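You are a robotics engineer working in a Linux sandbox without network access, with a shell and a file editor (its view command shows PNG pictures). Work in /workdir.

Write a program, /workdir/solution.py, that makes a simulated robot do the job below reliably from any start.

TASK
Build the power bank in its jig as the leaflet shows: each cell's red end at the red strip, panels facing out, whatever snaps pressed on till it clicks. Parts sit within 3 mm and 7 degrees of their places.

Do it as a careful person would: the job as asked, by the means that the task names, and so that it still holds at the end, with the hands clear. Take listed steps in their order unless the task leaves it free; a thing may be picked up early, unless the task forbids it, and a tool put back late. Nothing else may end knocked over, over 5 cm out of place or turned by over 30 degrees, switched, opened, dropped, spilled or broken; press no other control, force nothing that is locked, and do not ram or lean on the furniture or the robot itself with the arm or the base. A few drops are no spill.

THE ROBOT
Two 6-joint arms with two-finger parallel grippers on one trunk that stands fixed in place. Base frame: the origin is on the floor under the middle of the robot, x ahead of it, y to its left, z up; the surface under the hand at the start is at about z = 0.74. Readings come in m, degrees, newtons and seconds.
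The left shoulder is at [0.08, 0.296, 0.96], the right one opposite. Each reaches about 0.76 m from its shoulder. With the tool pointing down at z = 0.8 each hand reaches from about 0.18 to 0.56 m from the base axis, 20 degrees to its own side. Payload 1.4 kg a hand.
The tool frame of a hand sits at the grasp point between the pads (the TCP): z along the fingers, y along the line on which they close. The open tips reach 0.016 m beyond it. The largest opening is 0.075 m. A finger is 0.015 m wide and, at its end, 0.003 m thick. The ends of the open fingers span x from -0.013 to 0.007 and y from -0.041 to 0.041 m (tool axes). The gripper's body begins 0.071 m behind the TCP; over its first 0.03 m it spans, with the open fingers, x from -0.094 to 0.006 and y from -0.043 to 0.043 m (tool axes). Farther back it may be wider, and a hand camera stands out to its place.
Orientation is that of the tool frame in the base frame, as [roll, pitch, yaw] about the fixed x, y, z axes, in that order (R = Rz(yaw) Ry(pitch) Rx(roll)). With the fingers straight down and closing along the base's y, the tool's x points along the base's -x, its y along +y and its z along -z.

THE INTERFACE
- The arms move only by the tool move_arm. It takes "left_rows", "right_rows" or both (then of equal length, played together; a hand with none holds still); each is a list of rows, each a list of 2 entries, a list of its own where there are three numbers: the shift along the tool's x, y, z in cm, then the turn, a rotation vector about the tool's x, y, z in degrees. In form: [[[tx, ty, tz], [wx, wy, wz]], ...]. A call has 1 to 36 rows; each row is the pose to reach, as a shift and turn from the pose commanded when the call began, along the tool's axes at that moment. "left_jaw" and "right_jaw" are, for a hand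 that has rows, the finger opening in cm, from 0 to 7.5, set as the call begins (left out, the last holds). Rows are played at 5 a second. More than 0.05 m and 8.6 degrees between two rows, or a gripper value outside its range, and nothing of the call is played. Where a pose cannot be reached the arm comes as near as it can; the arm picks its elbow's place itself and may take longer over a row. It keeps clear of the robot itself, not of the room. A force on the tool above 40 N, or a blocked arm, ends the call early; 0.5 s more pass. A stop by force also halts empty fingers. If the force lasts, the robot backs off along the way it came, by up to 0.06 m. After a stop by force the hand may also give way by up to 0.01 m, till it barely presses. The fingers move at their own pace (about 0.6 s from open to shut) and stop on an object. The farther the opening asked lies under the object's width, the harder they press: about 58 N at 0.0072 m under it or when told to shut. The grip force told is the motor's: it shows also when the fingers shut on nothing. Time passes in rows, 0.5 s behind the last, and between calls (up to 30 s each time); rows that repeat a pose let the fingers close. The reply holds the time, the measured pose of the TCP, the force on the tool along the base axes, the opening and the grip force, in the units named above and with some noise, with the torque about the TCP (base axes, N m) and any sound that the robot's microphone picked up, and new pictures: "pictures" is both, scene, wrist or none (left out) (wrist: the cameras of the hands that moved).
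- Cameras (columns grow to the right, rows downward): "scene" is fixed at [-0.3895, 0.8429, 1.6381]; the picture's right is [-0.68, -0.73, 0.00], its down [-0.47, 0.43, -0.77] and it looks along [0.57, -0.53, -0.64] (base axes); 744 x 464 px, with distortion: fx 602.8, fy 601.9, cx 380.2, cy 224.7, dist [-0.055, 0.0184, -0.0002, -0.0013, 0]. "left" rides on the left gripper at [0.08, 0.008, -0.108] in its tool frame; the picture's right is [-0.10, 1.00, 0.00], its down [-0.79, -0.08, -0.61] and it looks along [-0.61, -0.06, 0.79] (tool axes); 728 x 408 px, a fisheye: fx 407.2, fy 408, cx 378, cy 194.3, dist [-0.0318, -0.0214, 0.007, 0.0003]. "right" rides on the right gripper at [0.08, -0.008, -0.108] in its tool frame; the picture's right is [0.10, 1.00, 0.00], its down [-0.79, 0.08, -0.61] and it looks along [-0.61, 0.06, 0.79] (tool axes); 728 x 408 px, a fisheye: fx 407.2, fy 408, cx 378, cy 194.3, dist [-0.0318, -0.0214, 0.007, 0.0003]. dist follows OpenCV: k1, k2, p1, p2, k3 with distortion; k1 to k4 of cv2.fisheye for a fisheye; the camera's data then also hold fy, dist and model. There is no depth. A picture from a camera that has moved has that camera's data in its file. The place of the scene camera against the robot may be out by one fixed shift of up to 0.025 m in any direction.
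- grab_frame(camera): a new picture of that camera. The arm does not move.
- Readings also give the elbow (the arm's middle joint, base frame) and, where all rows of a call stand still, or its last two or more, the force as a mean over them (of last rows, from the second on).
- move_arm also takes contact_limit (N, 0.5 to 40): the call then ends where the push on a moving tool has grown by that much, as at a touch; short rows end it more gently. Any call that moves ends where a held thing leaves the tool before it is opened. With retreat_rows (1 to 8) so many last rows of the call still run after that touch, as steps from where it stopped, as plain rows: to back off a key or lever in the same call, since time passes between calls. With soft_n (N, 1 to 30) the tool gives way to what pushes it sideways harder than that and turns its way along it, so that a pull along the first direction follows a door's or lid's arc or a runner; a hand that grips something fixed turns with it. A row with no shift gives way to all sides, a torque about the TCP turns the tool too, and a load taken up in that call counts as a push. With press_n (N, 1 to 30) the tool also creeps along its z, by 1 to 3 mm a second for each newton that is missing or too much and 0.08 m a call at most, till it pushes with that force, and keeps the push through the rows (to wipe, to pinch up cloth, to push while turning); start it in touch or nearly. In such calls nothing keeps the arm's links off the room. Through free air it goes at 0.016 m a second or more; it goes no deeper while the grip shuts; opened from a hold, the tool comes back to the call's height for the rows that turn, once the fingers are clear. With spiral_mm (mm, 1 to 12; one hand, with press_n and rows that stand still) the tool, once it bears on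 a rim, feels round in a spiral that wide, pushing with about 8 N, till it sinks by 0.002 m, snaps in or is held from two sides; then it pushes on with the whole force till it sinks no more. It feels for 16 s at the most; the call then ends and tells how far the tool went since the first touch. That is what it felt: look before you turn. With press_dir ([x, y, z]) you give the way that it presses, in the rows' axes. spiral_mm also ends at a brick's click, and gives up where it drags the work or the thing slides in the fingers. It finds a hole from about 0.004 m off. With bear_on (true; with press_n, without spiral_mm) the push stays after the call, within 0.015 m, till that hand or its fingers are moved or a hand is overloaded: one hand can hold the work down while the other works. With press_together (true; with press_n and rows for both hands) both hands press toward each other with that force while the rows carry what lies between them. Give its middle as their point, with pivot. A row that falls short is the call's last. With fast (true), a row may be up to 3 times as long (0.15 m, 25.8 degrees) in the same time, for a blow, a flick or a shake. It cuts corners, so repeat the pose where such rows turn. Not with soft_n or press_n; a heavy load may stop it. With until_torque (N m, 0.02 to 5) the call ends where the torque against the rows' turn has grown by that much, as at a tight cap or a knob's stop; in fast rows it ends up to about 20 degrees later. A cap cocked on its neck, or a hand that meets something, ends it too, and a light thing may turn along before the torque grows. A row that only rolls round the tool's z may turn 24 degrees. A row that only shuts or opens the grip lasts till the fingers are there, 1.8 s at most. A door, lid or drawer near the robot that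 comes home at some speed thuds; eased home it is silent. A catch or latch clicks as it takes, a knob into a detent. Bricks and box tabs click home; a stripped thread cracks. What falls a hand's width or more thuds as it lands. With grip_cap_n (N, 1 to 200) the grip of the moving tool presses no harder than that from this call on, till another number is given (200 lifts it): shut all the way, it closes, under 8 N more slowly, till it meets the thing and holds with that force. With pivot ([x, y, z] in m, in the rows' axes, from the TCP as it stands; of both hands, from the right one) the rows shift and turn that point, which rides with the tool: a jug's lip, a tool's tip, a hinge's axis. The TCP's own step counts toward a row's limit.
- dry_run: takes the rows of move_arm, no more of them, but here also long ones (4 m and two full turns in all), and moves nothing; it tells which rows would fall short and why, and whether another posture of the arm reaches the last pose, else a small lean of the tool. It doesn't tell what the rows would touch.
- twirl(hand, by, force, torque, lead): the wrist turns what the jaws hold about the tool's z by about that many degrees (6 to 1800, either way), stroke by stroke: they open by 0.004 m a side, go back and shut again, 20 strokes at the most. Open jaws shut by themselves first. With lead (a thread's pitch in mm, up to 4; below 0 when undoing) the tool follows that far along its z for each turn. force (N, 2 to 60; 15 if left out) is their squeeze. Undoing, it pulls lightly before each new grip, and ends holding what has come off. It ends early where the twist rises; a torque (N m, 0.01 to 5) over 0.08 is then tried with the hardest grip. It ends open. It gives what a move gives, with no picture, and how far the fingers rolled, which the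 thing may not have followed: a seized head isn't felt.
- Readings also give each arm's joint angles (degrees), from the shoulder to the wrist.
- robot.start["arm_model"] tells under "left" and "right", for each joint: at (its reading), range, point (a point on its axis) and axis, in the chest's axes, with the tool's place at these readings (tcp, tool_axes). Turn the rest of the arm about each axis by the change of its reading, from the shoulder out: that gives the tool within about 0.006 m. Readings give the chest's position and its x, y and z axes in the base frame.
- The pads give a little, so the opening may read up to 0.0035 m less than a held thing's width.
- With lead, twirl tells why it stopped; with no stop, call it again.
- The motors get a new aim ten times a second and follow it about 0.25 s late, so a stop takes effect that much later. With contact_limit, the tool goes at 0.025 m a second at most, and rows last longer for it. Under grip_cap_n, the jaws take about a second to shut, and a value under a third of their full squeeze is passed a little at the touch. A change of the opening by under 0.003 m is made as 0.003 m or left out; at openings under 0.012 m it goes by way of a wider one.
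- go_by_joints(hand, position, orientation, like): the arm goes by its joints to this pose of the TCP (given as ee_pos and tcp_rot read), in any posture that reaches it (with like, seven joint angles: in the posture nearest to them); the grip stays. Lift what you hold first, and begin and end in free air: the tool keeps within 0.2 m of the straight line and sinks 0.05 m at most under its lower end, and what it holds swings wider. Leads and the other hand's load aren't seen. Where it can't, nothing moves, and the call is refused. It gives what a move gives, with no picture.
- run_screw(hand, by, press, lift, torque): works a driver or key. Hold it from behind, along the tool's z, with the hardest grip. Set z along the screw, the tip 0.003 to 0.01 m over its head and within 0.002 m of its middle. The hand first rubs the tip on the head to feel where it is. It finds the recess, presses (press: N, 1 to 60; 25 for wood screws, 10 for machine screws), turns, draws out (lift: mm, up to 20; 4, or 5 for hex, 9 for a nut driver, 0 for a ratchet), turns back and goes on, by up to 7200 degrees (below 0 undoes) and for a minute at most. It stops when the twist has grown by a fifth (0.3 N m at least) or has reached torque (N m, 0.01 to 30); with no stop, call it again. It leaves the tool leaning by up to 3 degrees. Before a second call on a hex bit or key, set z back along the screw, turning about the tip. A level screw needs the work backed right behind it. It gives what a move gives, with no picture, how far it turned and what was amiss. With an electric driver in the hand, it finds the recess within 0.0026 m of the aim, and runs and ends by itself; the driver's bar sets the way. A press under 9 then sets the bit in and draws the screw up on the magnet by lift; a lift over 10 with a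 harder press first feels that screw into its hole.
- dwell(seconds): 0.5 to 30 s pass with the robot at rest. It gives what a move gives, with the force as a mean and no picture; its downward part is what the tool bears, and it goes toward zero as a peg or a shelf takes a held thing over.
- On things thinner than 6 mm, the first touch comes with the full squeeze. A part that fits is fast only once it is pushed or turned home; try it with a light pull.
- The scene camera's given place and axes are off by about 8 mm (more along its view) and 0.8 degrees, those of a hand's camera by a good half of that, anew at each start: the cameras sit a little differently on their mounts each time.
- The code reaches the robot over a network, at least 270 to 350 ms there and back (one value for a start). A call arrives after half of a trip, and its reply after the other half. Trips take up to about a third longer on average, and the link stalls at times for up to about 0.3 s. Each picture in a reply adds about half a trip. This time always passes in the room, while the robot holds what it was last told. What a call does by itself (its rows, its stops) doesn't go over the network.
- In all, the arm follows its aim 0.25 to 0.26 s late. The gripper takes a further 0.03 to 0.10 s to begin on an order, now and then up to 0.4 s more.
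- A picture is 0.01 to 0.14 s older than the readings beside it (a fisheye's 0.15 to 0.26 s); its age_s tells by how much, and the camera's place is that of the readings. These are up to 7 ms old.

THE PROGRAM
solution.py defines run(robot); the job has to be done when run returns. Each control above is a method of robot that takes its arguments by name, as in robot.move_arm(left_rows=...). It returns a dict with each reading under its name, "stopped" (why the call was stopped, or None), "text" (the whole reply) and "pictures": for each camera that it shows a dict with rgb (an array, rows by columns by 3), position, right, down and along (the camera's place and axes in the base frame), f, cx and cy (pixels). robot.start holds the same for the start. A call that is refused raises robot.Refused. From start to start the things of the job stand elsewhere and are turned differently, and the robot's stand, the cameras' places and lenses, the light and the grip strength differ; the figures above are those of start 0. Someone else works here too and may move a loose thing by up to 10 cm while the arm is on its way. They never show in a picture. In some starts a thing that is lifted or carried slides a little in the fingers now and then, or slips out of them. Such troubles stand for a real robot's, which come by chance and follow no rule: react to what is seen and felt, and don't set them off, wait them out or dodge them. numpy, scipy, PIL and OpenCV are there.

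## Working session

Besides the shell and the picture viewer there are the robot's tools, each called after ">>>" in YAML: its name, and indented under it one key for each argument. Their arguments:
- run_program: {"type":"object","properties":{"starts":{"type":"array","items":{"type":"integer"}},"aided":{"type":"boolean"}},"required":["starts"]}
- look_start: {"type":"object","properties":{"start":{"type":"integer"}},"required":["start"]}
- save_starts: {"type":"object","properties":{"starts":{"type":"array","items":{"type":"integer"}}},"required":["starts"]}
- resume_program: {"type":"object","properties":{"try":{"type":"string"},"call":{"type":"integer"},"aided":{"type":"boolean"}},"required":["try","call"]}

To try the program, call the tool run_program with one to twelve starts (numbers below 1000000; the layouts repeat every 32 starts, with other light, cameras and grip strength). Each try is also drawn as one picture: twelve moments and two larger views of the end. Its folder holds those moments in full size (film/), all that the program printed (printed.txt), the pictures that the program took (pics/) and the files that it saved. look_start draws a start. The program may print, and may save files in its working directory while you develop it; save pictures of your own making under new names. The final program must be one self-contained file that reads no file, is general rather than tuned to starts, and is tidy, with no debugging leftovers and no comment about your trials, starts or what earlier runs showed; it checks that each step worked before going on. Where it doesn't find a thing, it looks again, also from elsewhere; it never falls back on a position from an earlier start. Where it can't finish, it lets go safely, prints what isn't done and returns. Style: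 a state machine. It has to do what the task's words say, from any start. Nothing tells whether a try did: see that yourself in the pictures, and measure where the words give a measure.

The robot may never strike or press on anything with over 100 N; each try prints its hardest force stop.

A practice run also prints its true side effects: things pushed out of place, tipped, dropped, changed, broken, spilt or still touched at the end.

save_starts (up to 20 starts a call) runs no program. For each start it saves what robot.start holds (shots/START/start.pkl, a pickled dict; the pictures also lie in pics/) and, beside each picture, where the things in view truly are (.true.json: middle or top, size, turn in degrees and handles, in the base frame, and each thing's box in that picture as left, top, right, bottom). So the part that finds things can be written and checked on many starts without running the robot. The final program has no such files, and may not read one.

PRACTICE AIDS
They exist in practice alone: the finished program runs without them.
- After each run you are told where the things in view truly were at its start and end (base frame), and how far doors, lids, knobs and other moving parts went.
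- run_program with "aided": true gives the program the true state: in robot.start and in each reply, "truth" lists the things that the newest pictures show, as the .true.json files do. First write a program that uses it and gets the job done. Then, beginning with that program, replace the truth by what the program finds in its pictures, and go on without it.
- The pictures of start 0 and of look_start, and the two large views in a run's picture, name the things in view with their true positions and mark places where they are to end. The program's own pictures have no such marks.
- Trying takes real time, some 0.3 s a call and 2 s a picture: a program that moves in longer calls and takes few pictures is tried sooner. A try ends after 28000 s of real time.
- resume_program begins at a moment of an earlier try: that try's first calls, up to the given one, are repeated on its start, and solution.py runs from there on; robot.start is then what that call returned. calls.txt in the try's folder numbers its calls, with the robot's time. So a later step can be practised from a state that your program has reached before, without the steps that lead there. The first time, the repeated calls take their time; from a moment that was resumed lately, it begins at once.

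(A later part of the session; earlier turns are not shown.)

```bash
cd /workdir && cat src/i_scene.py src/j_plan.py
```

```text
CELL_TRAY_HOLDS = [("red strip", 0, 0, 17), ("black strip", 0, -46, 17)]
PART_TRAY_HOLDS = [("bar", 5, 75, 18.3), ("bar", 5, 123, 18.3), ("port panel", -65, 0, 20.3), ("circuit board", 0, 0, 20.7),
                   ("lamp panel", -115, 0, 20.3)]
FAIR, GOOD = 0.38, 0.45     # matches that do for a part where it is expected, and for a new find


class Scene:
    """What is known to be on the table."""

    def __init__(self, arms):
        self.survey = Survey(arms)
        self.housing, self.jig, self.leaflet = None, Body(jig_shape(), None), None
        self.trays, self.holders, self.parts, self.merged = [], [], [], []
        self.tray_kinds = [(cell_tray_shape(), CELL_TRAY_HOLDS), (part_tray_shape(), PART_TRAY_HOLDS)]

    def bodies(self, but=None):
        fixed = [self.housing, self.jig] if self.housing else []
        return [body for body in fixed + self.trays + self.parts if body is not but]

    def around(self, view, body):
        """The other bodies that may cover or back this one in a picture, with their poses in the camera."""
        reach, to_camera = norm(body.shape.bounds[1] - body.shape.bounds[0]) / 2 + 0.04, inv(view.camera)
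        return [(other.shape, to_camera @ other.pose) for other in self.bodies(body)
                if other.pose is not None and other.distance(body.place) < reach]

    def taken(self, view, also=()):
        """The pixels that known parts and the housing account for."""
        mask = np.zeros(view.hidden.shape, bool)
        for body in [self.housing, *self.parts, *also]:
            if body.seat is None:
                mask |= hull_mask(view, body.shape, inv(view.camera) @ body.pose, 2.5 * MM)
        return mask

    def floor(self, point):
        """The height of the table or tray at that point."""
        under = np.r_[point[:2], TABLE_Z + 4 * MM]
        return TABLE_Z + 8 * MM * any(tray.distance(under) < 0 for tray in self.trays)

    def loose(self, kind):
        return [part for part in self.parts if part.kind is kind and part.seat is None]

    def missing(self, kind):
        return len(kind.seats) - sum(part.kind is kind for part in self.parts + self.merged)

    def holder(self, part):
        """The pose of the tray's holder in which a part stands, if any."""
        for kind, tray, at in self.holders:
            offset = apply(inv(tray.pose @ at), part.place)
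            if kind is part.kind and norm(offset[:2]) < 14 * MM and part.pose[2, 2] > 0.93:
                return tray.pose @ at

    def sight(self, view, fixture, least=0.27):
        """Finds a fixed thing in a picture and learns from it; gives its pose if it shows well."""
        prior, cov = self.survey.prior(view, fixture)
        if prior[2, 3] < 0.05 or norm(prior[:3, 3]) > 0.58:
            return None
        fit = fit_shape(view, fixture.shape, prior, cov, view.up, self.around(view, fixture))
        if fit.count < 80 or fit.score < max(least, 0.27 + 22 / fit.count) or fit.cost > 40:
            return None
        self.survey.learn(view, fixture, fit)
        self.refresh()
        return view.camera @ fit.T

    def sight_fixtures(self, view):
        for fixture in self.survey.fixtures:
            if fixture.distance(view.arm.pose_at(view.q)[:3, 3]) < 0.15:
                self.sight(view, fixture, 0.4)

    def merge(self, part):
        """Makes a part that has snapped on one body with the housing; the lid covers all that is in it."""
        lid = part.kind.name == "lid"
        if part in self.parts and (lid or part.kind.guides.snap == "tapped"):
            self.housing.shape = closed_shape() if lid else self.housing.shape.joined(part.shape, part.seat[:3, 3])
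            self.merged += [other for other in self.parts if other is part or lid and other.seat is not None]
            self.parts = [other for other in self.parts if other not in self.merged]

    def refresh(self):
        """Keeps all things where the survey now puts them."""
        self.jig.pose = self.housing.pose
        for part in self.parts + self.merged:
            if part.seat is not None:
                part.pose = self.housing.pose @ part.seat
            elif part.anchor:
                arm, q, held = part.anchor
                part.pose = arm.pose_at(q) @ held
        for arm in self.survey.arms:
            if arm.holding:
                arm.holding.pose = arm.held

    def adopt(self, fixture, views, fits):
        """Takes a fixed thing into the survey, from fits (merit, view, fit) and then from the other pictures."""
        fits = sorted(fits, key=lambda entry: -entry[0])
        fixture.pose, used = fits[0][1].camera @ fits[0][2].T, []
        self.survey.add(fixture)
        for merit, view, fit in fits:
            if merit > 0.7 * fits[0][0] and view not in used and self.survey.surprise(view, fixture, fit) < 30:
                self.survey.learn(view, fixture, fit)
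                self.refresh()
                used.append(view)
        for _ in range(2):
            for view in sorted(views, key=lambda view: off_centre(view, fixture.place)):
                if view not in used and self.sight(view, fixture, 0.47) is not None:
                    used.append(view)

    def find_housing(self, views):
        shape, fits = housing_shape(), []
        for view in views:
            nothing = np.zeros(view.hidden.shape, bool)
            for points in stains(view, "pale", nothing, TABLE_Z + 15 * MM, 0.003, 0.04):
                placing = inv(view.camera) @ best_placing(view, shape, "pale", np.eye(4), TABLE_Z, points, nothing)
                for prior in placing, placing @ HALF_TURN:
                    cov = spread([9, 6, 5], [3, 3, 4]) + along_ray(prior, 25)
                    fit = fit_shape(view, shape, prior, cov, view.up, [(self.jig.shape, prior)])
                    fits.append((fit.merit * min(1, fit.count / 400), view, fit))
        if any(merit > 0.45 for merit, _, _ in fits):
            self.housing = Body(shape, None)
            self.adopt(self.housing, views, fits)

    def find_leaflet(self, views):
        """The leaflet's stand is the large pale thing behind the housing; all behind its foot is kept clear of."""
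        frame, feet = self.housing.pose, []
        for view in views:
            pale = (hue_map(view) == HUES.index("pale")) & (view.hidden == 0) & ~self.taken(view)
            pale = cv2.morphologyEx(pale.astype(np.uint8), cv2.MORPH_OPEN, np.ones((3, 25), np.uint8))
            x, y, _ = apply(inv(frame), on_level(view, np.argwhere(pale)[:, ::-1], TABLE_Z)).T
            behind = np.sort(y[(abs(x) < 0.25) & (0.12 < y) & (y < 0.4)])
            if len(behind) > 500:
                feet.append(behind[100])
        if feet:
            lean = shift(y=np.median(feet) - 10 * MM) @ turn(X, -10 * DEG)
            self.leaflet = Body(Shape([(-330, 330, 0, 300, -10, 300, WHITE)], step=50), frame @ lean)

    def find_tray(self, views, shape, holders):
        """Looks for a tray under the parts that stand in its holders: (kind, x, y) in millimetres."""
        fits = []
        for kind, x, y in holders:
            for part in self.loose(kind):
                view = min(views, key=lambda view: off_centre(view, part.place))
                for twin in kind.twins:
                    level = pose(rot(Z * heading(part.pose @ twin)), (*part.place[:2], TABLE_Z))
                    tray = Body(shape, level @ shift(-x * MM, -y * MM))
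                    cov = carried(spread([3, 3, 5], 2), shift(x * MM, y * MM))
                    fit = fit_shape(view, shape, inv(view.camera) @ tray.pose, cov, view.up, self.around(view, tray), 1)
                    fits.append((fit.merit * min(1, fit.count / 200), view, fit))
        best = max(fits, key=lambda entry: entry[0], default=(0,))
        if best[0] > 0.3:
            self.trays.append(Body(shape, None))
            self.adopt(self.trays[-1], views, [best])
            return self.trays[-1]

    def examine(self, view, part, mm=1.0):
        """Fits a loose part to a picture. Gives how well it matched, and how much the picture has to say."""
        prior, others = inv(view.camera) @ part.pose, self.around(view, part)
        if prior[2, 3] < 0.05 or norm(prior[:3, 3]) > 0.65:
            return 0.0, 0.0
        shown = likeness(view, part.shape, prior, others)[1]
        if shown < 0.35:
            return 0.0, 0.0
        fit = fit_shape(view, part.shape, prior, part.cov + view.arm_doubt(prior, mm, 0.3 * mm), view.up, others)
        match = np.sqrt(max(fit.merit, 0) * likeness(view, part.shape, fit.T, others)[0])
        if match > FAIR:
            part.pose = view.camera @ fit.T
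            part.cov = 4 * fit.cov + spread(0.4, 0.6) + along_ray(fit.T, 15 * norm(fit.T[:3, 3]))
            part.pin(view.arm, view.q)
        return match, shown * min(1, 0.25 / norm(prior[:3, 3])) ** 2

    def reexamine(self, view, part):
        """Whether a picture shows the part about where it was, lying in any way; brings its pose up to date."""
        loosely = Body(part.shape, part.pose, part.kind, part.cov + spread(6, 8))
        match = self.examine(view, part, 2)[0]
        if match < 0.75 and not (self.holder(part) is not None and match > GOOD):
            self.parts.remove(part)
            taken = self.taken(view)
            rivals = [(loosely, self.examine(view, loosely)[0])]
            rivals += [self.candidate(view, part.kind, hue, points, taken) for hue, points in self.patches(view, part.kind, taken)
                       if np.abs(points - part.place).max(1).min() < 15 * MM]
            rival, rival_match = max(rivals, key=lambda entry: entry[1])
            if rival_match > max(match + 0.06, GOOD) and rival.distance(part.place) < 25 * MM:
                part.pose, part.cov, part.anchor, match = rival.pose, rival.cov, rival.anchor, rival_match
                self.ground(part)
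                self.examine(view, part)
            self.parts.append(part)
        if match > FAIR:
            self.orient([view], part)
            self.ground(part)
            self.parts = [other for other in self.parts if other is part or other.seat is not None or other.distance(part.place) > 0]
        return match > FAIR

    def ground(self, part):
        """Lays a part flat on its holder, the tray or the table, unless it clearly rests on something higher."""
        holder, up = self.holder(part), part.pose[2, :3]
        flat = max((rest[2, :3] for rest in part.kind.rests), key=lambda axis: axis @ up)
        lowest = apply(part.pose, part.shape.points[(part.shape.points @ up).argmin()])
        gap = lowest[2] - self.floor(lowest) if holder is None else part.place[2] - holder[2, 3]
        if holder is not None or gap < 3 * np.sqrt(up @ part.cov[:3, :3] @ up + (1.2 * MM) ** 2):
            if holder is not None or angle_between(flat, up) < part.kind.levels:
                part.constrain(np.c_[np.zeros((3, 3)), skew(up)], flat - up, 0.2 * DEG)
                gap = gap if holder is not None else part.place[2] - part.kind.half_height(part.pose) - self.floor(lowest)
            part.constrain(np.r_[part.pose[2, :3], np.zeros(3)][None], [-gap], 1.0 * MM)
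        if holder is not None and len(part.kind.twins) == 1 and part.pose[:3, 0] @ holder[:3, 0] < 0:
            part.pose, part.cov = part.pose @ HALF_TURN, carried(part.cov, HALF_TURN)
        part.pin(*part.anchor[:2])

    def patches(self, view, kind, taken):
        """The patches of colour that may belong to a part of that kind."""
        return [(hue, points) for hue in kind.hues
                for points in stains(view, hue, taken, TABLE_Z + 12 * MM, kind.area, 60 * kind.area)]

    def candidate(self, view, kind, hue, points, taken):
        """The pose of a part of that kind that best explains a patch of colour."""
        best, best_match = None, 0.0
        for rest in kind.rests:
            height = TABLE_Z + 6 * MM + kind.half_height(rest)
            part = Body(kind.shape, best_placing(view, kind.shape, hue, rest, height, points, taken), kind)
            part.cov = carried(spread(2, 5 if kind.axle is None else [12, 12, 4]), inv(rest)) + along_ray(inv(view.camera) @ part.pose, 9)
            match = self.examine(view, part)[0] * (1 if rest is kind.rests[0] else 0.9)
            if match > best_match:
                best, best_match = part, match
        return best, best_match

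    def orient(self, views, part):
        """Turns a part into another pose of the same outline, if the pictures show its marks that way."""
        seen = [(view, inv(view.camera) @ part.pose) for view in views]
        votes = [sum(contest(view, part.shape, T, T @ flip) for view, T in seen) for flip in part.kind.flips]
        if min(votes, default=0) < -0.25:
            flip = part.kind.flips[np.argmin(votes)]
            part.pose, part.cov = part.pose @ flip, carried(part.cov, inv(flip))
            part.pin(*part.anchor[:2])

    def confirm(self, views, part):
        """Fits a part to the pictures that should show it best; gives how well they bear it out."""
        nearest = sorted(views, key=lambda view: -off_centre(view, part.place))[-4:]
        looks = np.array([self.examine(view, part, 2.5) for view in nearest[-1:] + nearest])[1:]
        self.orient([view for view, (match, _) in zip(nearest, looks) if match > GOOD], part)
        return looks[:, 0] @ looks[:, 1] / (looks[:, 1].sum() + 0.02)

    def find(self, views, kind, guesses=()):
        """Adds the parts of a kind that are not known yet, as far as the pictures show them."""
        found = [Body(kind.shape, T, kind, spread(2, 1.5)) for T in guesses]
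        merits, tried = [self.confirm(views, part) for part in found], set()
        for view in views * 2:
            if sum(merit > 0.55 for merit in merits) >= self.missing(kind) + (not guesses):
                break
            taken = self.taken(view, [part for part, merit in zip(found, merits) if merit > GOOD])
            for hue, points in self.patches(view, kind, taken):
                mark = (view, tuple(points.mean(0).round(2)))
                if mark in tried or self.leaflet and self.leaflet.distance(np.median(points, 0)) < 0:
                    continue
                tried.add(mark)
                part, match = self.candidate(view, kind, hue, points, taken)
                if match > GOOD:
                    found.append(part)
                    merits.append(self.confirm(views, part))
        for merit, part in sorted(zip(merits, found), key=lambda entry: -entry[0]):
            apart = all(other.distance(part.place) > 0 for other in self.parts)
            if merit > GOOD and apart and self.missing(kind):
                self.parts.append(part)

    def take_stock(self, views, kinds):
        """Finds the parts that are still missing, and the trays that some of them come in."""
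        for name in "lid", "bar", "cell", "red strip", "black strip", "port panel":
            if self.missing(kinds[name]):
                self.find(views, kinds[name])
< truncated 44 characters >s[:]:
            tray = self.find_tray(views, shape, [(kinds[name], x, y) for name, x, y, _ in holders])
            if tray:
                self.tray_kinds.remove((shape, holders))
                for name, *place in holders:
                    self.holders.append((kinds[name], tray, shift(*np.array(place) * MM)))
                    if self.missing(kinds[name]):
                        self.find(views, kinds[name], [tray.pose @ self.holders[-1][2]])
        for kind in kinds.values():
            if self.missing(kind):
                self.find(views, kind)
        for part in self.parts:
            if part.seat is None:
                self.ground(part)


def off_centre(view, point):
    """Smaller for the pictures that show a point nearer and more in their middle."""
    seen = apply(inv(view.camera), point)
    return norm(seen) * (1 + angle_between(seen, np.array([0, -0.15, 1]))) + (not view.shows(view.project(seen), 30))


# ---------------------------------------------------------------- choosing a hand and a grasp

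def hand_surface():
    """Points on the shut hand in the tool's axes, and the way each moves along y as the hand opens."""
    points, sides = [], []
    for z in np.array([16, 13, 10, 6, 2, -4, -11, -18, -25, -33, -43, -53, -66]) * MM:
        back = np.interp(-z, np.r_[-FINGER_BACK[:, 2], 0.07], np.r_[FINGER_BACK[:, 0], -0.06])
        thickness = np.interp(-z, np.r_[-TIP, -FINGER_OUTER[:, 2]], np.r_[2.6 * MM, FINGER_OUTER[:, 1]])
        for x in np.linspace(back, 6.8 * MM, 4):
            points += [(x, side * y, z) for side in BOTH for y in (0, thickness)]
            sides += [-1, -1, 1, 1]
    body = [(x, y, z) for x in np.linspace(-94, 6, 5) for y in np.linspace(-46, 46, 5) for z in (-71, -101)]
    camera = [(80 + x, y, -108 + z) for x in (-18, 18) for y in (-26, 0, 26) for z in (-25, 8)]
    return np.vstack([points, np.array(body + camera) * MM]), np.r_[sides, np.zeros(len(body + camera))]


HAND_POINTS, HAND_SIDES = hand_surface()
HAND_CORNERS = HAND_POINTS[ConvexHull(HAND_POINTS[:, ::2]).vertices]
PLATE = np.array([0.169, 0.856]) + np.outer(HAND_SIDES == 0, [0.014, 0.011])    # how far ahead or how high each point has to be
ROOMY = 8 * MM
LEAST_LEEWAY = 2.5 * DEG
DETOUR = 3.0


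def hand_points(T, opening):
    """The hand's surface for one pose or an array of them."""
    local = HAND_POINTS + np.multiply.outer(opening, np.outer(HAND_SIDES / 2, Y))
    return local @ np.swapaxes(T[..., :3, :3], -1, -2) + T[..., None, :3, 3]


def clearance(points, bodies):
    """For each set of points, how near it comes to the table or to any of the bodies, up to ROOMY."""
    gaps = np.minimum(points[..., 2].min(1) - TABLE_Z, ROOMY)
    first, last = points.min((0, 1), initial=np.inf), points.max((0, 1), initial=-np.inf)
    for body in bodies:
        corners = apply(body.pose, body.shape.corners)
        low, high = corners.min(0) - ROOMY, corners.max(0) + ROOMY
        if (last > low).all() and (first < high).all():
            sets, near = np.nonzero(((points > low) & (points < high)).all(2))
            np.minimum.at(gaps, sets, body.distance(points[sets, near]))
    return gaps


def off_plate(points):
    """The shift that takes the hand's points clear of the plate on which the arms stand."""
    depth = (PLATE - points[..., ::2]).clip(0)
    ahead = depth[..., 0] < depth[..., 1]
    return (depth[..., 0] * ahead).max(-1)[..., None] * X + (depth[..., 1] * ~ahead).max(-1)[..., None] * Z


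def reach_costs(arm, T):
    """The cost of tool poses for their nearness to the joints' limits; wrist and camera have to clear the shoulders."""
    room, free = arm.leeway(T), True
    for point, radius in (-LINKS[5][1], 0.155), (arm.mount[:3, 3], 0.12):
        place = T[..., :3, 3] + T[..., :3, :3] @ point
        free &= np.hypot(place[..., 0] - arm.base[0, 3], abs(place[..., 1]) - abs(arm.base[1, 3])) > radius
    return np.where((room > LEAST_LEEWAY) & free, np.maximum(0, 1 - room / (14 * DEG)) ** 2, np.inf)


def blind(arm, T, point):
    """For each tool pose, whether the plate hides the surroundings of a point from the camera."""
    (edge, top), eye = PLATE[0], T[..., :3, 3] + T[..., :3, :3] @ arm.mount[:3, 3]
    share = (top - point[2]) / np.maximum(eye[..., 2] - point[2], top - point[2])
    return (eye[..., 0] < edge + 0.01) & (share * eye[..., 0] + (1 - share) * (point[0] - 0.03) < edge)


def crowding(arm, T, openings, bodies, least, costs=0.0):
    """The cost of each pose of the hand for its nearness to the joints' limits and to other things."""
    costs = costs + reach_costs(arm, T)
    usable = np.flatnonzero(np.isfinite(costs))
    points = hand_points(T[usable], openings[usable])
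    gaps = np.where(off_plate(points).any(1), -np.inf, clearance(points, bodies))
    costs[usable] += np.where(gaps > least, (np.maximum(0, least + 4 * MM - gaps) / (3 * MM)) ** 2, np.inf)
    return costs


def rolled(T, angle):
    """Tool poses leant sideways about their pads."""
    pads, axes = T[:, :3, 3] + T[:, :3, :3] @ PAD, unit(np.cross(T[:, :3, 1], Z))
    R, leant = Rotation.from_rotvec(axes * angle).as_matrix(), T.copy()
    leant[:, :3, :3] = R @ T[:, :3, :3]
    leant[:, :3, 3] = pads - leant[:, :3, :3] @ PAD
    return leant


def pick_costs(arm, kind, T, bodies, wanted):
    """For each wanted grasp of a part lying at T: the least cost, and the tool's pose and opening that give it."""
    grasps, part = kind.grasps, Body(kind.shape, T)
    costs, poses, openings = np.full(len(wanted), np.inf), grasps.poses.copy(), grasps.widths.copy()
    for roll in sorted(np.arange(-kind.roll, kind.roll + 1, 5), key=abs):
        for (play, price), stance in product(((kind.play, 0), (0.6 * kind.play, 0.4), (4 * MM, 1.5)), kind.stances(T)):
            straight, price = stance @ grasps.poses, price + (roll / 18) ** 2
            chosen = np.flatnonzero(wanted & (straight[:, 2, 2] < -0.55) & (costs > price))
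            tool, opening = rolled(straight[chosen], roll * DEG), grasps.widths[chosen] + play
            cost = crowding(arm, tool, opening, [*bodies, part], 0.3 * MM, price)
            cost += reach_costs(arm, shift(z=25 * MM) @ tool)
            better = cost < costs[chosen]
            costs[chosen[better]], poses[chosen[better]] = cost[better], tool[better]
            openings[chosen[better]] = opening[better]
    return costs + grasps.costs + blind(arm, shift(z=50 * MM) @ poses, part.place), poses, openings


def put_costs(arm, grasps, widths, goal, bodies, drop):
    """For each grasp, the cost of bringing the part to the goal and letting it go a little above it."""
    tool = shift(z=drop) @ goal @ grasps
    steep = np.where(tool[:, 2, 2] < -0.55, (1 + tool[:, 2, 2]) * 3, np.inf)
    return crowding(arm, tool, widths + 1 * MM, bodies, -0.6 * MM, steep) + reach_costs(arm, shift(z=25 * MM) @ tool)


def eased(T):
    """Tool poses, turned back about their pads where they lean a little more than the table allows."""
    pitch = np.arctan2(-T[..., 2, 0], -T[..., 2, 2]).ravel()
    back = np.clip(pitch - pitch.clip(-32 * DEG, 38 * DEG), -15 * DEG, 15 * DEG)
    turns = np.tile(np.eye(4), (len(back), 1, 1))
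    turns[:, :3, :3] = Rotation.from_rotvec(np.outer(back, Y)).as_matrix()
    return T @ shift(*PAD) @ turns.reshape(T.shape) @ shift(*-PAD)


def table_costs(arm, T):
    """A rough cost of tool poses that take a part from the bare table."""
    lowest = (T[..., 2, :3] @ HAND_CORNERS.T).min(-1) + T[..., 2, 3]
    nearest = (T[..., 0, :3] @ HAND_CORNERS.T).min(-1) + T[..., 0, 3]
    usable = (lowest > TABLE_Z + 0.5 * MM) & (nearest > 0.21) & (T[..., 2, 2] < -0.55) & (abs(T[..., 2, 1]) < 0.1)
    return np.where(usable, reach_costs(arm, T), np.inf)


class Carry:
    """One pick and put: by which arm, with which grasp, and where the part is to go."""

    def __init__(self, cost=np.inf, arm=None, index=0, pick=None, opening=0.0, goal=None, final=True):
        self.cost, self.arm, self.index, self.pick, self.opening = cost, arm, index, pick, opening
        self.goal, self.final = goal, final


def cheapest(carries):
    return min(carries, key=lambda carry: carry.cost, default=Carry())


class Planner:
    """Finds the easiest way to bring a part to its seat, by way of the table where one grasp won't do."""

    def __init__(self, scene, part, seat):
        self.scene, self.part, self.kind, self.arms = scene, part, part.kind, scene.survey.arms
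        self.bodies = scene.bodies(part) + [scene.leaflet] * bool(scene.leaflet)
        self.goals = [scene.housing.pose @ seat @ twin for twin in self.kind.twins]
        self.seating = {arm: self.costs_to(arm, self.goals, self.kind.guides.home) for arm in self.arms}

    def costs_to(self, arm, goals, drop):
        grasps = self.kind.grasps
        return np.array([put_costs(arm, grasps.poses, grasps.widths, goal, self.bodies, drop) for goal in goals])

    def picks(self, arm, T, wanted):
        """As pick_costs, with a price on the grasps that are like one that has failed."""
        costs, poses, openings = pick_costs(arm, self.kind, T, self.bodies, wanted)
        grasps = self.kind.grasps.poses
        for index in [index for other, index in self.part.shunned if other is arm]:
            costs += 2.5 * np.exp(-4 * ((grasps - grasps[index]) ** 2).sum((1, 2)))
        return costs, poses, openings

    def direct(self, T, arms):
        """The best carry from the pose T straight to the seat."""
        carries = []
        for arm in arms:
            picks, poses, openings = self.picks(arm, T, np.isfinite(self.seating[arm]).any(0))
            costs = self.seating[arm] + picks
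            goal, index = np.unravel_index(costs.argmin(), costs.shape)
            carries.append(Carry(costs.min(), arm, index, poses[index], openings[index], self.goals[goal]))
        return cheapest(carries)

    def free_spots(self, count=8):
        """Places on the bare table, spread out and with as much room round them as there is."""
        spots = np.array([(x, y, TABLE_Z + 4 * MM) for x in np.arange(0.25, 0.56, 0.015) for y in np.arange(-0.5, 0.56, 0.015)])
        room = np.min([body.distance(spots) for body in self.bodies], 0) - norm(self.kind.shape.bounds[1, :2])
        merits, chosen = np.minimum(room, 0.05) - 0.03 * abs(spots[:, 1]) - 0.05 * abs(spots[:, 0] - 0.36), []
        merits[room < 0] -= 0.02
        for _ in range(count):
            chosen.append(spots[merits.argmax()])
            merits[np.linalg.norm(spots - chosen[-1], axis=1) < 0.07] = -np.inf
        return chosen

    def stopovers(self, rests):
        """Poses in which the part could rest on the table."""
        kind, poses = self.kind, []
        for x, y, _ in self.free_spots():
            for rest, yaw in product(rests, np.arange(0, 360, 20) * DEG):
                T = pose(rot(Z * yaw), (x, y, TABLE_Z + kind.half_height(rest))) @ rest
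                if min(body.distance(apply(T, kind.shape.points[::3])).min() for body in self.bodies) > 8 * MM:
                    poses.append(T)
        return np.array(poses)

    def detour(self, T, arms):
        """The best carry to a place on the table from which the seat can be reached."""
        grasps, stops = self.kind.grasps, self.stopovers(self.kind.rests if self.kind.stands else ())
        if not len(stops):
            return Carry()
        takes = stops[:, None] @ grasps.poses
        puts = eased(takes)
        take = {arm: table_costs(arm, takes) + grasps.costs for arm in self.arms}
        put = {arm: table_costs(arm, puts) for arm in self.arms}
        onward = {arm: self.seating[arm].min(0) for arm in self.arms}
        for _ in range(2):
            worth = np.min([(take[arm] + onward[arm]).min(1) for arm in self.arms], 0)[:, None] + DETOUR
            onward = {arm: np.minimum(onward[arm], (put[arm] + worth).min(0)) for arm in self.arms}
        carries = []
        for arm in arms:
            picks, poses, openings = self.picks(arm, T, np.isfinite(put[arm] + worth).any(0))
            costs = put[arm] + worth + picks
            stop, index = np.unravel_index(np.argsort(costs, None)[:600], costs.shape)
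            costs = crowding(arm, puts[stop, index], grasps.widths[index] + 8 * MM, self.bodies, 0, costs[stop, index])
            stop, index = stop[costs.argmin()], index[costs.argmin()]
            goal = puts[stop, index] @ inv(grasps.poses[index])
            goal[2, 3] = TABLE_Z + self.kind.half_height(goal)
            carries.append(Carry(costs.min(), arm, index, poses[index], openings[index], goal, False))
        return cheapest(carries)

    def aside(self, arm):
        """A place on the table for the part as it is held, if there is one."""
        stops = self.stopovers([pose(arm.held[:3, :3])])
        if len(stops):
            costs = crowding(arm, stops @ arm.grasp, np.full(len(stops), arm.opening + 8 * MM), self.bodies, -4 * MM)
            if np.isfinite(costs.min()):
                return stops[costs.argmin()]

    def plan(self, T, arms):
        carry = self.direct(T, arms)
        return carry if carry.cost < DETOUR + 1 else cheapest([carry, self.detour(T, arms)])


def vantage(scene, arms, point, distance=0.11):
    """An arm and a pose of its tool from which its camera looks at a point."""
    turns = list(product(range(-90, 91, 15), range(-20, 51, 10)))
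    poses = np.array([pose(pointing(*angles), point) @ shift(0.3 * distance, 0, -distance) for angles in turns])
    costs = np.array([(yaw / 90) ** 2 + ((pitch - 10) / 25) ** 2 for yaw, pitch in turns])
    bodies = [scene.leaflet] * bool(scene.leaflet)
    costs = np.array([crowding(arm, poses, np.full(len(poses), WIDE), bodies, 4 * MM, costs) +
                      20 * blind(arm, poses, point) + 3 * max(0, -arm.side * point[1]) for arm in arms])
    arm, index = np.unravel_index(costs.argmin(), costs.shape)
    return (arms[arm], poses[index]) if np.isfinite(costs.min()) else (None, None)


def fingertips_on(arms, point, bodies, active, whim):
    """An arm, a pose in which its shut fingertips touch a point, and the place of the touch on the tool.
    It is near the present pose of the active arm, or chosen more at random the greater the whim."""
    poses = np.array([pose(pointing(yaw, pitch)) for yaw in range(-120, 121, 10) for pitch in range(0, 41, 5)])
    tips = np.array([HAND_POINTS[(HAND_POINTS @ T[2, :3]).argmin()] * [1, 0, 1] if T[2, 2] > -0.999 else TIP * Z for T in poses])
    poses[:, :3, 3] = point - np.einsum("nij,nj->ni", poses[:, :3, :3], tips)
    costs = np.array([crowding(arm, shift(z=3 * MM) @ poses, np.zeros(len(poses)), bodies, -2 * MM, 5 * (1 + poses[:, 2, 2])) +
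                      (0.1 * ((poses - arm.pose)[:, :3, :3] ** 2).sum((1, 2)) if arm is active else 0.8) * (whim == 0)
                      for arm in arms])
    costs += np.random.default_rng(whim).random(costs.shape) * (whim > 0)
    arm, index = np.unravel_index(costs.argmin(), costs.shape)
    return arms[arm], poses[index], tips[index]
```

```bash
cd /workdir && cat src/d_models.py src/e_kinematics.py src/f_arm.py; cat ex/rub2.py ex/lib.py
```

```text
# ---------------------------------------------------------------- what the things look like (mm)
# All frames are turned like the housing's: x toward its port end, y toward its red side, z up.

GREY, FLOOR, METAL = (150, 152, 152), (122, 124, 124), (135, 126, 120)
WOOD, DARK_WOOD, PEG = (190, 140, 80), (125, 85, 48), (100, 65, 35)
RED, BLACK, WHITE, ORANGE = (185, 32, 26), (46, 44, 42), (208, 198, 185), (220, 100, 15)
GREEN, DARK_GREEN, YELLOW, BLUE, BRASS = (55, 160, 85), (25, 115, 55), (205, 175, 20), (40, 80, 140), (205, 160, 95)
SCREEN, GLOW, DIGIT, LAMP_RIM = (35, 35, 42), (35, 37, 48), (70, 110, 180), (140, 135, 130)
MIRRORED, MIRRORED_WOOD, HOLE = (25, 80, 40), (130, 105, 85), (35, 25, 20)
BOTH = (-1, 1)
BAY, PITCH, LID_SEAT = -18.0, 22.17, 41.4
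BAYS = [BAY + (i - 2.5) * PITCH for i in range(6)]


def jig_shape():
    boxes = [(-119, 119, -53.9, 53.9, 0, 6, DARK_WOOD)]
    for s in BOTH:
        for e in BOTH:
            boxes += [(109.7 * e, 119.8 * e, 22.1 * s, 52.1 * s, 6, 13.2, DARK_WOOD),
                      (75.2 * e, 109.7 * e, 41.7 * s, 52.1 * s, 6, 13.2, DARK_WOOD)]
    tabs = [(119 * e, 145 * e, -11, 11, 0, 2, METAL) for e in BOTH]
    return Shape(boxes + tabs, [(2, (134 * e, 0, 4), 4.5, 2, METAL) for e in BOTH])


def housing_shape():
    """Its origin lies on the table under its middle."""
    boxes, pins = [(-108, 108, -40, 40, 6, 9, FLOOR)], []
    boxes += [(BAY + i * PITCH - 1.3, BAY + i * PITCH + 1.3, -32.5, 32.5, 9, 17.6, GREY) for i in range(-3, 4)]
    for s in BOTH:
        boxes += [(BAY - 3 * PITCH, BAY + 3 * PITCH, 22 * s, 31 * s, 9, 9.05, RED if s > 0 else BLACK),
                  (-108, 108, 37.05 * s, 40.05 * s, 6, 19.9, GREY), (63.5, 95.5, 15 * s, 24 * s, 9, 12.95, GREY)]
        pins.append((2, (71, 19.3 * s, 15.1), 1.6, 2.15, GREY))
        for e in BOTH:
            post, stop = BAY + 74 * e, BAY + 72 * e
            pins.append((2, (post, 16 * s, 29.6), 1.8, 1.9, GREY))
            boxes += [(post - 4, post + 4, 10 * s, 22 * s, 9, 27.7, GREY),
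                      (stop - 1.35, stop + 1.35, 30.2 * s, 37.05 * s, 9, 17.5, GREY),
                      (106 * e, 108 * e, 26 * s, 37.05 * s, 9, 19.7, GREY),
                      (98.1 * e, 100.8 * e, 26 * s, 37.05 * s, 9, 19.7, GREY),
                      (100.8 * e, 106 * e, 30.6 * s, 37.05 * s, 9, 19.7, GREY)]
    return Shape(boxes, pins)


def cell_tray_shape():
    """Its origin lies on the table under the red strip's holder."""
    boxes = [(-139.3, 139.3, -161, 28.1, 0, 8, WOOD)]
    for s in BOTH:
        for e in BOTH:
            boxes += [(48.2 * e, 62 * e, y + 2.4 * s, y + 10.3 * s, 8, 14.1, DARK_WOOD) for y in (0, -46)]
            for x in np.arange(-120, 121, 48) + 8.2 * s:
                boxes.append((x - 1.8, x + 1.8, 16.3 * e - 120, 27.7 * e - 120, 8, 11.2, PEG))
    return Shape(boxes)


def part_tray_shape():
    """Its origin lies on the table under the circuit board's holder."""
    boxes = [(-134.6, 144.4, -41, 148.3, 0, 8, WOOD)]
    for s in BOTH:
        boxes += [(5 + 45.2 * s, 5 + 54.9 * s, 61.7, 136.4, 8, 15.7, DARK_WOOD), (-10, 10, 7 * s, 15 * s, 8, 15.7, DARK_WOOD)]
        boxes += [(x + 2.7 * s, x + 10.5 * s, 16.1 * e, 27.9 * e, 8, 14.1, DARK_WOOD) for x in (-115, -65) for e in BOTH]
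    return Shape(boxes)


def strip_shape(colour):
    pads = [(x - BAY - 4.5, x - BAY + 4.5, -1.85, 1.85, -5.2, 6.4, BRASS) for x in BAYS]
    return Shape([(-70, 70, -1.62, 1.62, -8.6, 8.6, colour)] + pads)


def cell_shape():
    return Shape(cylinders=[(1, (0, -4.95, 0), 8.9, 27.55, GREEN), (1, (0, 27.55, 0), 8.9, 4.95, RED),
                            (1, (0, -32.5, 0), 7, 0.05, (170, 130, 90)), (1, (0, 32.5, 0), 4.2, 0.05, (150, 110, 75))])


def board_shape():
    """The sides of the ports mirror the board."""
    boxes = [(-17, 17, -24, 24, -5, -3.6, DARK_GREEN), (-14.85, -3.2, -13, 13, -3.6, -0.9, BLACK)]
    for s in BOTH:
        boxes += [(2.8, 16.95, 2.25 * s, 16.7 * s, -3.6, 4.65, MIRRORED), (2.8, 17, 2.25 * s, 16.7 * s, 4.65, 4.7, METAL),
                  (16.95, 17, 2.25 * s, 16.7 * s, -3.6, 4.65, MIRRORED_WOOD), (17, 17.05, 3.4 * s, 15.6 * s, -2, 3.2, HOLE)]
    return Shape(boxes, [(2, (-8.85, 19.5 * s, -3.6), 2.46, 0.05, (150, 110, 75)) for s in BOTH], step=1.5)


def display_shape():
    eights = [(2, (1.95 * e, 3.67 * s, z), radius, 0.02, colour) for s in BOTH for e in BOTH
              for z, radius, colour in ((7.0, 2.88, DIGIT), (7.04, 1.08, GLOW))]
    return Shape([(-7, 7, -13.5, 13.5, -6.9, 6.9, WHITE), (-5.67, 5.67, -12.14, 12.14, 6.9, 6.93, SCREEN),
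                  (-5, 5, -7, 7, 6.93, 6.96, GLOW)], eights, step=1)


def lamp_panel_shape():
    lamps = [(0, (-out, y, 0), radius, 0.05, colour) for y in (-15.2, 0, 15.2)
             for out, radius, colour in ((1.8, 6.4, LAMP_RIM), (1.85, 3.1, YELLOW))]
    return Shape([(-1.8, 1.8, -30, 30, -12.1, 12.1, WHITE)], lamps, step=1.5)


def port_panel_shape():
    ports = [(1.8, 1.85, 3.4 * s, 15.6 * s, -6.3, -0.5, BLACK) for s in BOTH]
    return Shape([(-1.8, 1.8, -30, 30, -12.1, 12.1, ORANGE)] + ports, step=1.5)


def bar_shape():
    return Shape([(-80, 80, -6, 6, -2.5, 2.5, YELLOW)], [(2, (74.1 * s, 0, 2.5), 2.47, 0.05, (85, 70, 25)) for s in BOTH])


def lid_shape(z=0.0, beneath=()):
    boxes = [(-108, 108, -39.8, 39.8, -6.5, -3.5, BLUE), (-47.5, 47.5, -6.6, 6.6, 12.7, 21.4, BLACK),
             (62, 80, -16, 16, -3.5, -3.45, BLACK)]
    for s in BOTH:
        boxes += [(37.3 * s, 47.7 * s, -5.5, 5.5, -3.5, 12.7, BLUE), (-108, 108, 26 * s, 39.8 * s, -21.5, -6.5, BLUE)]
    return Shape([(*box[:4], box[4] + z, box[5] + z, box[6]) for box in boxes] + list(beneath),
                 [(2, (-78.2, 0, z - 0.8), 2.45, 2.7, WHITE)])


def closed_shape():
    """The housing with its panels and its lid on."""
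    return lid_shape(LID_SEAT, [(-108, 108, -40, 40, 6, 9, GREY), (-108, 108, 26, 40, 9, 19.9, GREY),
                                (-108, 108, -40, -26, 9, 19.9, GREY), (-105.2, 0, -30, 30, 9, 33.2, WHITE),
                                (0, 105.2, -30, 30, 9, 33.2, ORANGE)])


def button_shape():
    return Shape(cylinders=[(2, (0, 0, 0), 7.35, 5.25, RED)], step=1)


# ---------------------------------------------------------------- the arms' geometry

SHOULDER, UPPER_ARM, FOREARM, ELBOW_OFFSET, WRIST, HAND, TCP_OFFSET = 0.02, 0.264, 0.245, 0.06, 0.074, 0.1663, 0.0443
JOINT_LOW = np.array([-140, -88, 24, -88, -88, -118]) * DEG
JOINT_HIGH = np.array([140, 118, 175, 88, 88, 118]) * DEG
STIFFNESS = np.array([80, 78, 78, 11, 10, 10.0])
LINKS = [(Z, SHOULDER * X), (Y, UPPER_ARM * Z), (Y, FOREARM * Z - ELBOW_OFFSET * X), (Y, WRIST * Z), (X, 0 * Z),
         (Z, TCP_OFFSET * X + HAND * Z)]
LINK_WEIGHTS = np.array([0, 14.7, 9.8, 4.4, 3.9, 6.9])
DOWN = np.diag([-1.0, 1, -1])


def pointing(yaw, pitch=0.0, roll=0.0):
    """A tool's orientation (degrees): fingers down and camera toward the robot, then leant outward and turned."""
    return rot(Z * yaw * DEG) @ rot(-Y * pitch * DEG) @ rot(X * roll * DEG) @ DOWN


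def chain(q):
    """The tool's pose, and each joint's place and axis, as seen from the arm's base."""
    R, p, places, axes = np.eye(3), np.zeros(3), [], []
    for (axis, link), angle in zip(LINKS, q):
        places.append(p)
        axes.append(R @ axis)
        R = R @ rot(axis * angle)
        p = p + R @ link
    return pose(R, p), np.array(places), np.array(axes)


def gravity_torques(q):
    T, places, axes = chain(q)
    centres = np.vstack([(places[:4] + places[1:5]) / 2, places[5] + 0.02 * T[:3, 2], places[5] + T[:3, :3] @ [0.02, 0, 0.06]])
    moments = np.cumsum((centres * LINK_WEIGHTS[:, None])[::-1], 0)[::-1] - places * np.cumsum(LINK_WEIGHTS[::-1])[::-1, None]
    return axes[:, 1] * moments[:, 0] - axes[:, 0] * moments[:, 1]


def solve_joints(T):
    """Joint angles for one pose or an array of them; beyond reach the elbow's angle falls below its range."""
    R = T[..., :3, :3]
    wrist = T[..., :3, 3] - R @ LINKS[5][1]
    swing = np.arctan2(wrist[..., 1], wrist[..., 0])
    c, s = np.cos(swing)[..., None], np.sin(swing)[..., None]
    outward, sideways, upward = c * R[..., 0, :] + s * R[..., 1, :], c * R[..., 1, :] - s * R[..., 0, :], R[..., 2, :]
    lean = -np.arcsin(sideways[..., 2].clip(-1, 1))
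    slope = np.arctan2(outward[..., 2], upward[..., 2]) % (2 * np.pi)
    spin = np.arctan2(sideways[..., 0], sideways[..., 1])
    out = np.hypot(wrist[..., 0], wrist[..., 1]) - SHOULDER - WRIST * np.sin(slope)
    rise = wrist[..., 2] - WRIST * np.cos(slope)
    forearm = np.hypot(FOREARM, ELBOW_OFFSET)
    bend = np.arccos(((out ** 2 + rise ** 2 - UPPER_ARM ** 2 - forearm ** 2) / (2 * UPPER_ARM * forearm)).clip(-1, 1))
    shoulder = np.arctan2(out, rise) - np.arctan2(forearm * np.sin(bend), UPPER_ARM + forearm * np.cos(bend))
    elbow = bend + np.arctan2(ELBOW_OFFSET, FOREARM)
    return np.stack([swing, shoulder, elbow, slope - shoulder - elbow, lean, spin], -1)


def leeway(q):
    """How far the joints are from their limits."""
    return np.minimum(q - JOINT_LOW, JOINT_HIGH - q).min(-1)


# An arm's errors: six joint offsets, three links' sag per newton metre, and its base's tilt and shift.
USUAL_ERRORS = np.r_[np.array([0, 0, -1.1, -0.2, 0, 0, 0.06, 0.3, 0.5, 0, -1]) * DEG, np.zeros(3)]
ERROR_SPREAD = np.r_[np.array([0.6, 0.6, 1, 1.8, 1.8, 2.5, 0.03, 0.08, 0.15, 0.3, 0.5]) * DEG, np.full(3, 3 * MM)]
ERRORS = len(USUAL_ERRORS)


def flex(q, errors):
    """By how much the links truly lie off the motors' angles."""
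    return errors[:6] + np.r_[0, errors[6:9], 0, 0] * gravity_torques(q)


def stand(errors):
    return pose(rot(np.r_[errors[9:11], 0]), errors[11:])


def error_prior():
    """Mean and covariance of an arm's errors: they turn the hand by degrees, but largely cancel at the fingertips."""
    q = solve_joints(pose(DOWN, (0.36, 0, -0.16)))

    def tip(errors):
        return (stand(errors) @ chain(q + flex(q, errors))[0])[:3, 3]

    mixing = np.eye(ERRORS)
    mixing[11:, :11] = np.transpose([tip(USUAL_ERRORS) - tip(USUAL_ERRORS + 1e-5 * step) for step in mixing[:11]]) / 1e-5
    return USUAL_ERRORS + np.r_[np.zeros(11), chain(q)[0][:3, 3] - tip(USUAL_ERRORS)], (mixing * ERROR_SPREAD ** 2) @ mixing.T


class Arm:
    """One arm: its readings, the joint angles last commanded, and what has been learnt of its errors."""

    def __init__(self, hand, start):
        self.hand, self.side = hand, SIDE[hand]
        self.base = shift(*np.array(start["chest position"]).round(3) + [0.06, 0.3 * self.side, 0])
        self.errors = error_prior()[0]
        self.mount, self.wood = nominal_mount(hand), None
        self.holding, self.grasp, self.adrift = None, None, False
        self.read(start)
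        self.aim, self.bias, self.jaw = self.q, np.zeros(3), self.opening

    def read(self, reply):
        R = Rotation.from_euler("xyz", reply[self.hand + "_tcp_rot"], degrees=True).as_matrix()
        self.q = solve_joints(inv(self.base) @ pose(R, reply[self.hand + "_ee_pos"]))
        self.opening = reply[self.hand + "_width"]

    def pose_at(self, q, errors=None):
        errors = self.errors if errors is None else errors
        return self.base @ stand(errors) @ chain(q + flex(q, errors))[0]

    def joints_for(self, T):
        q = solve_joints(inv(self.base @ stand(self.errors)) @ T)
        return q - flex(q - flex(q, self.errors), self.errors)

    def leeway(self, T):
        """The joints' leeway at one pose or an array of them."""
        sag = np.r_[0, self.errors[6:9] * [11, 4.6, 0], 0, 0]
        return leeway(solve_joints(inv(self.base @ stand(self.errors)) @ T) - self.errors[:6] - sag)

    @property
    def pose(self):
        return self.pose_at(self.q)

    @property
    def held(self):
        """The pose of the part in the hand."""
        return self.pose @ inv(self.grasp)

    @property
    def empty(self):
        """Whether the fingers have shut on nothing."""
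        return self.opening < 1.2 * MM

    def torques(self, q, force, point):
        """The joints' torques with which a point of the hand pushes with that force."""
        _, places, axes = chain(q)
        return np.cross(axes, point - self.base[:3, 3] - places) @ force


class View(Picture):
    """A picture with the arm's state at the time."""

    def __init__(self, arm, data):
        super().__init__(data)
        self.arm, self.q, self.opening, self.hues = arm, arm.q, arm.opening, None

    def mask_fingers(self):
        hide_fingers(self, inv(self.arm.mount), self.arm.hand, self.opening)
        return self

    @property
    def camera(self):
        return self.arm.pose_at(self.q) @ self.arm.mount

    @property
    def up(self):
        return self.camera[2, :3]

    def arm_doubt(self, T, mm=1.0, degrees=0.25):
        """What the arm's unknown errors add to the covariance of a pose T in the camera."""
        return carried(spread(mm, degrees), inv(self.arm.mount @ T))


class Sighting:
    """A fixed thing's pose in one picture."""

    def __init__(self, view, fixture, fit):
        self.arm, self.q, self.fixture, self.T = view.arm, view.q, fixture, fit.T
        self.weight = np.linalg.inv(8 * fit.cov + view.arm_doubt(fit.T, 0.7, 0.2) + along_ray(fit.T, 12 * norm(fit.T[:3, 3]) ** 2))
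        self.state = self.miss = self.jacobian = None


class Survey:
    """Both arms' errors and the places of the fixed things, adjusted to all sightings so far."""

    def __init__(self, arms):
        self.arms, self.fixtures, self.sightings = list(arms), [], []
        errors, cov = error_prior()
        self.state = self.guess = np.r_[errors, errors]
        self.cov = block_diag(cov, cov)
        self.belief = np.linalg.inv(self.cov)

    def add(self, fixture):
        self.fixtures.append(fixture)
        place = np.r_[fixture.pose[:2, 3], heading(fixture.pose)]
        self.state, self.guess = np.r_[self.state, place], np.r_[self.guess, place]
        self.belief = block_diag(self.belief, np.diag(np.array([0.1, 0.1, 20 * DEG]) ** -2))
        self.adjust()

    def entries(self, thing):
        if thing in self.arms:
            return ERRORS * self.arms.index(thing) + np.arange(ERRORS)
        return 2 * ERRORS + 3 * self.fixtures.index(thing) + np.arange(3)

    def place(self, fixture, state):
        x, y, yaw = state[self.entries(fixture)]
        return pose(rot(Z * yaw), (x, y, TABLE_Z))

    def expect(self, arm, q, fixture):
        """The fixture's pose in the camera, and how that changes with the state."""
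        def seen(state):
            return inv(arm.pose_at(q, state[self.entries(arm)]) @ arm.mount) @ self.place(fixture, state)

        T, jacobian = seen(self.state), np.zeros((6, len(self.state)))
        for i in np.r_[self.entries(arm), self.entries(fixture)]:
            jacobian[:, i] = to_twist(inv(T) @ seen(self.state + 1e-5 * np.eye(len(self.state))[i])) / 1e-5
        return T, jacobian

    def prior(self, view, fixture):
        T, jacobian = self.expect(view.arm, view.q, fixture)
        return T, 2 * jacobian @ self.cov @ jacobian.T + view.arm_doubt(T, 1.5, 0.4)

    def surprise(self, view, fixture, fit):
        T, cov = self.prior(view, fixture)
        miss = to_twist(inv(T) @ fit.T)
        return miss @ np.linalg.solve(cov + 6 * fit.cov, miss)

    def learn(self, view, fixture, fit):
        self.sightings = [s for s in self.sightings if s.q is not view.q or s.fixture is not fixture]
        self.sightings.append(Sighting(view, fixture, fit))
        self.adjust()

    def adjust(self):
        for round_ in range(6):
            hessian, pull = self.belief, self.belief @ (self.guess - self.state)
            for s in self.sightings:
                if s.state is None or len(s.state) < len(self.state) or np.abs(s.state - self.state).max() > 0.01:
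                    T, s.jacobian = self.expect(s.arm, s.q, s.fixture)
                    s.state, s.miss = self.state, to_twist(inv(T) @ s.T)
                miss = s.miss - s.jacobian @ (self.state - s.state)
                trust = 1 / (1 + miss @ s.weight @ miss / 15) if round_ else 1
                hessian = hessian + trust * s.jacobian.T @ s.weight @ s.jacobian
                pull = pull + trust * s.jacobian.T @ s.weight @ miss
            self.cov = np.linalg.inv(hessian)
            self.state = self.state + self.cov @ pull
        for arm in self.arms:
            arm.errors = self.state[self.entries(arm)]
        for fixture in self.fixtures:
            fixture.pose = self.place(fixture, self.state)
exec(open('/workdir/ex/lib.py').read())
def raster(j,c,u,A,Vv,z,n=33,yaw=0.0,per=6):
    u=np.array(u,float); v=np.array([-u[1],u[0]]); i=np.arange(n)
    s=A*np.sin(2*np.pi*(i+1)/per)/np.sin(np.pi/3 if per==6 else np.pi/2); t=np.linspace(-Vv,Vv,n); w=yaw*np.sin(2*np.pi*(i+1)/(per*1.6))
    P=[(*(c+a*u+b*v),z,y) for a,b,y in zip(s,t,w)]
    _go(j,P+[(*(c+Vv*0.5*v),z,0)]*2)
def insert(j):
    g=j.kind.guides; z=g.ledge*1e3-12-1.9
    k=0
    for c in ((0,0),(1.5,-1.5),(-1.5,-1.5),(1.5,1.5)):
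      for u,A,yaw in (((1,0),9,0),((0,1),9,0),((1,0),9,1.0)):
        c=np.array(c,float); v=np.array([-u[1],u[0]]); j.arm.bias[:]=0
        s=c-3*v
        j.rig.hop(j.arm,j.tool_at(np.r_[s*MM,0,0]),g.entry+7*MM,z*MM); l=_land(j)
        b=(s-l[:2])*0.7
        raster(j,c+b,u,A,4.5,z,yaw=yaw)
        _say('c',_v(c),'u',u,A,yaw,'land',_v(l),'->',_v(_land(j)),'F',_F(j),_tr(j,'bar','lamp').split(';')[:2])
Job.insert=insert
def _land(j):
    arm,kind=j.arm,j.kind; held=inv(j.frame)@arm.held
    pts=kind.shape.bounds[0]*Z+np.vstack([0*Z,kind.ends])@j.goal[:3,:3]; m=apply(held,pts)-apply(j.goal,pts)
    return np.r_[m[0]*1e3,wrap(heading(held)-heading(j.goal))/DEG,m[1:,2]*1e3]
def _F(j): return _v(np.array(_Dev.last[j.arm.hand+'_contact_force'])@j.frame[:3,:3],0)
def _go(j,offs):
    j.rig.play(j.arm,[j.arm.joints_for(j.tool_at(np.array(o)*[MM,MM,MM,DEG])) for o in offs])
def _tr(j,*names):
    j.rig.look(j.arm)
    return ' '.join(f"{t['name'][:9]} {_v(np.array(t['centre'])*1e3,0)} y{t['yaw']:.0f} t{t['tilt']};" for t in _Dev.truth if any(n in t['name'] for n in names))
```

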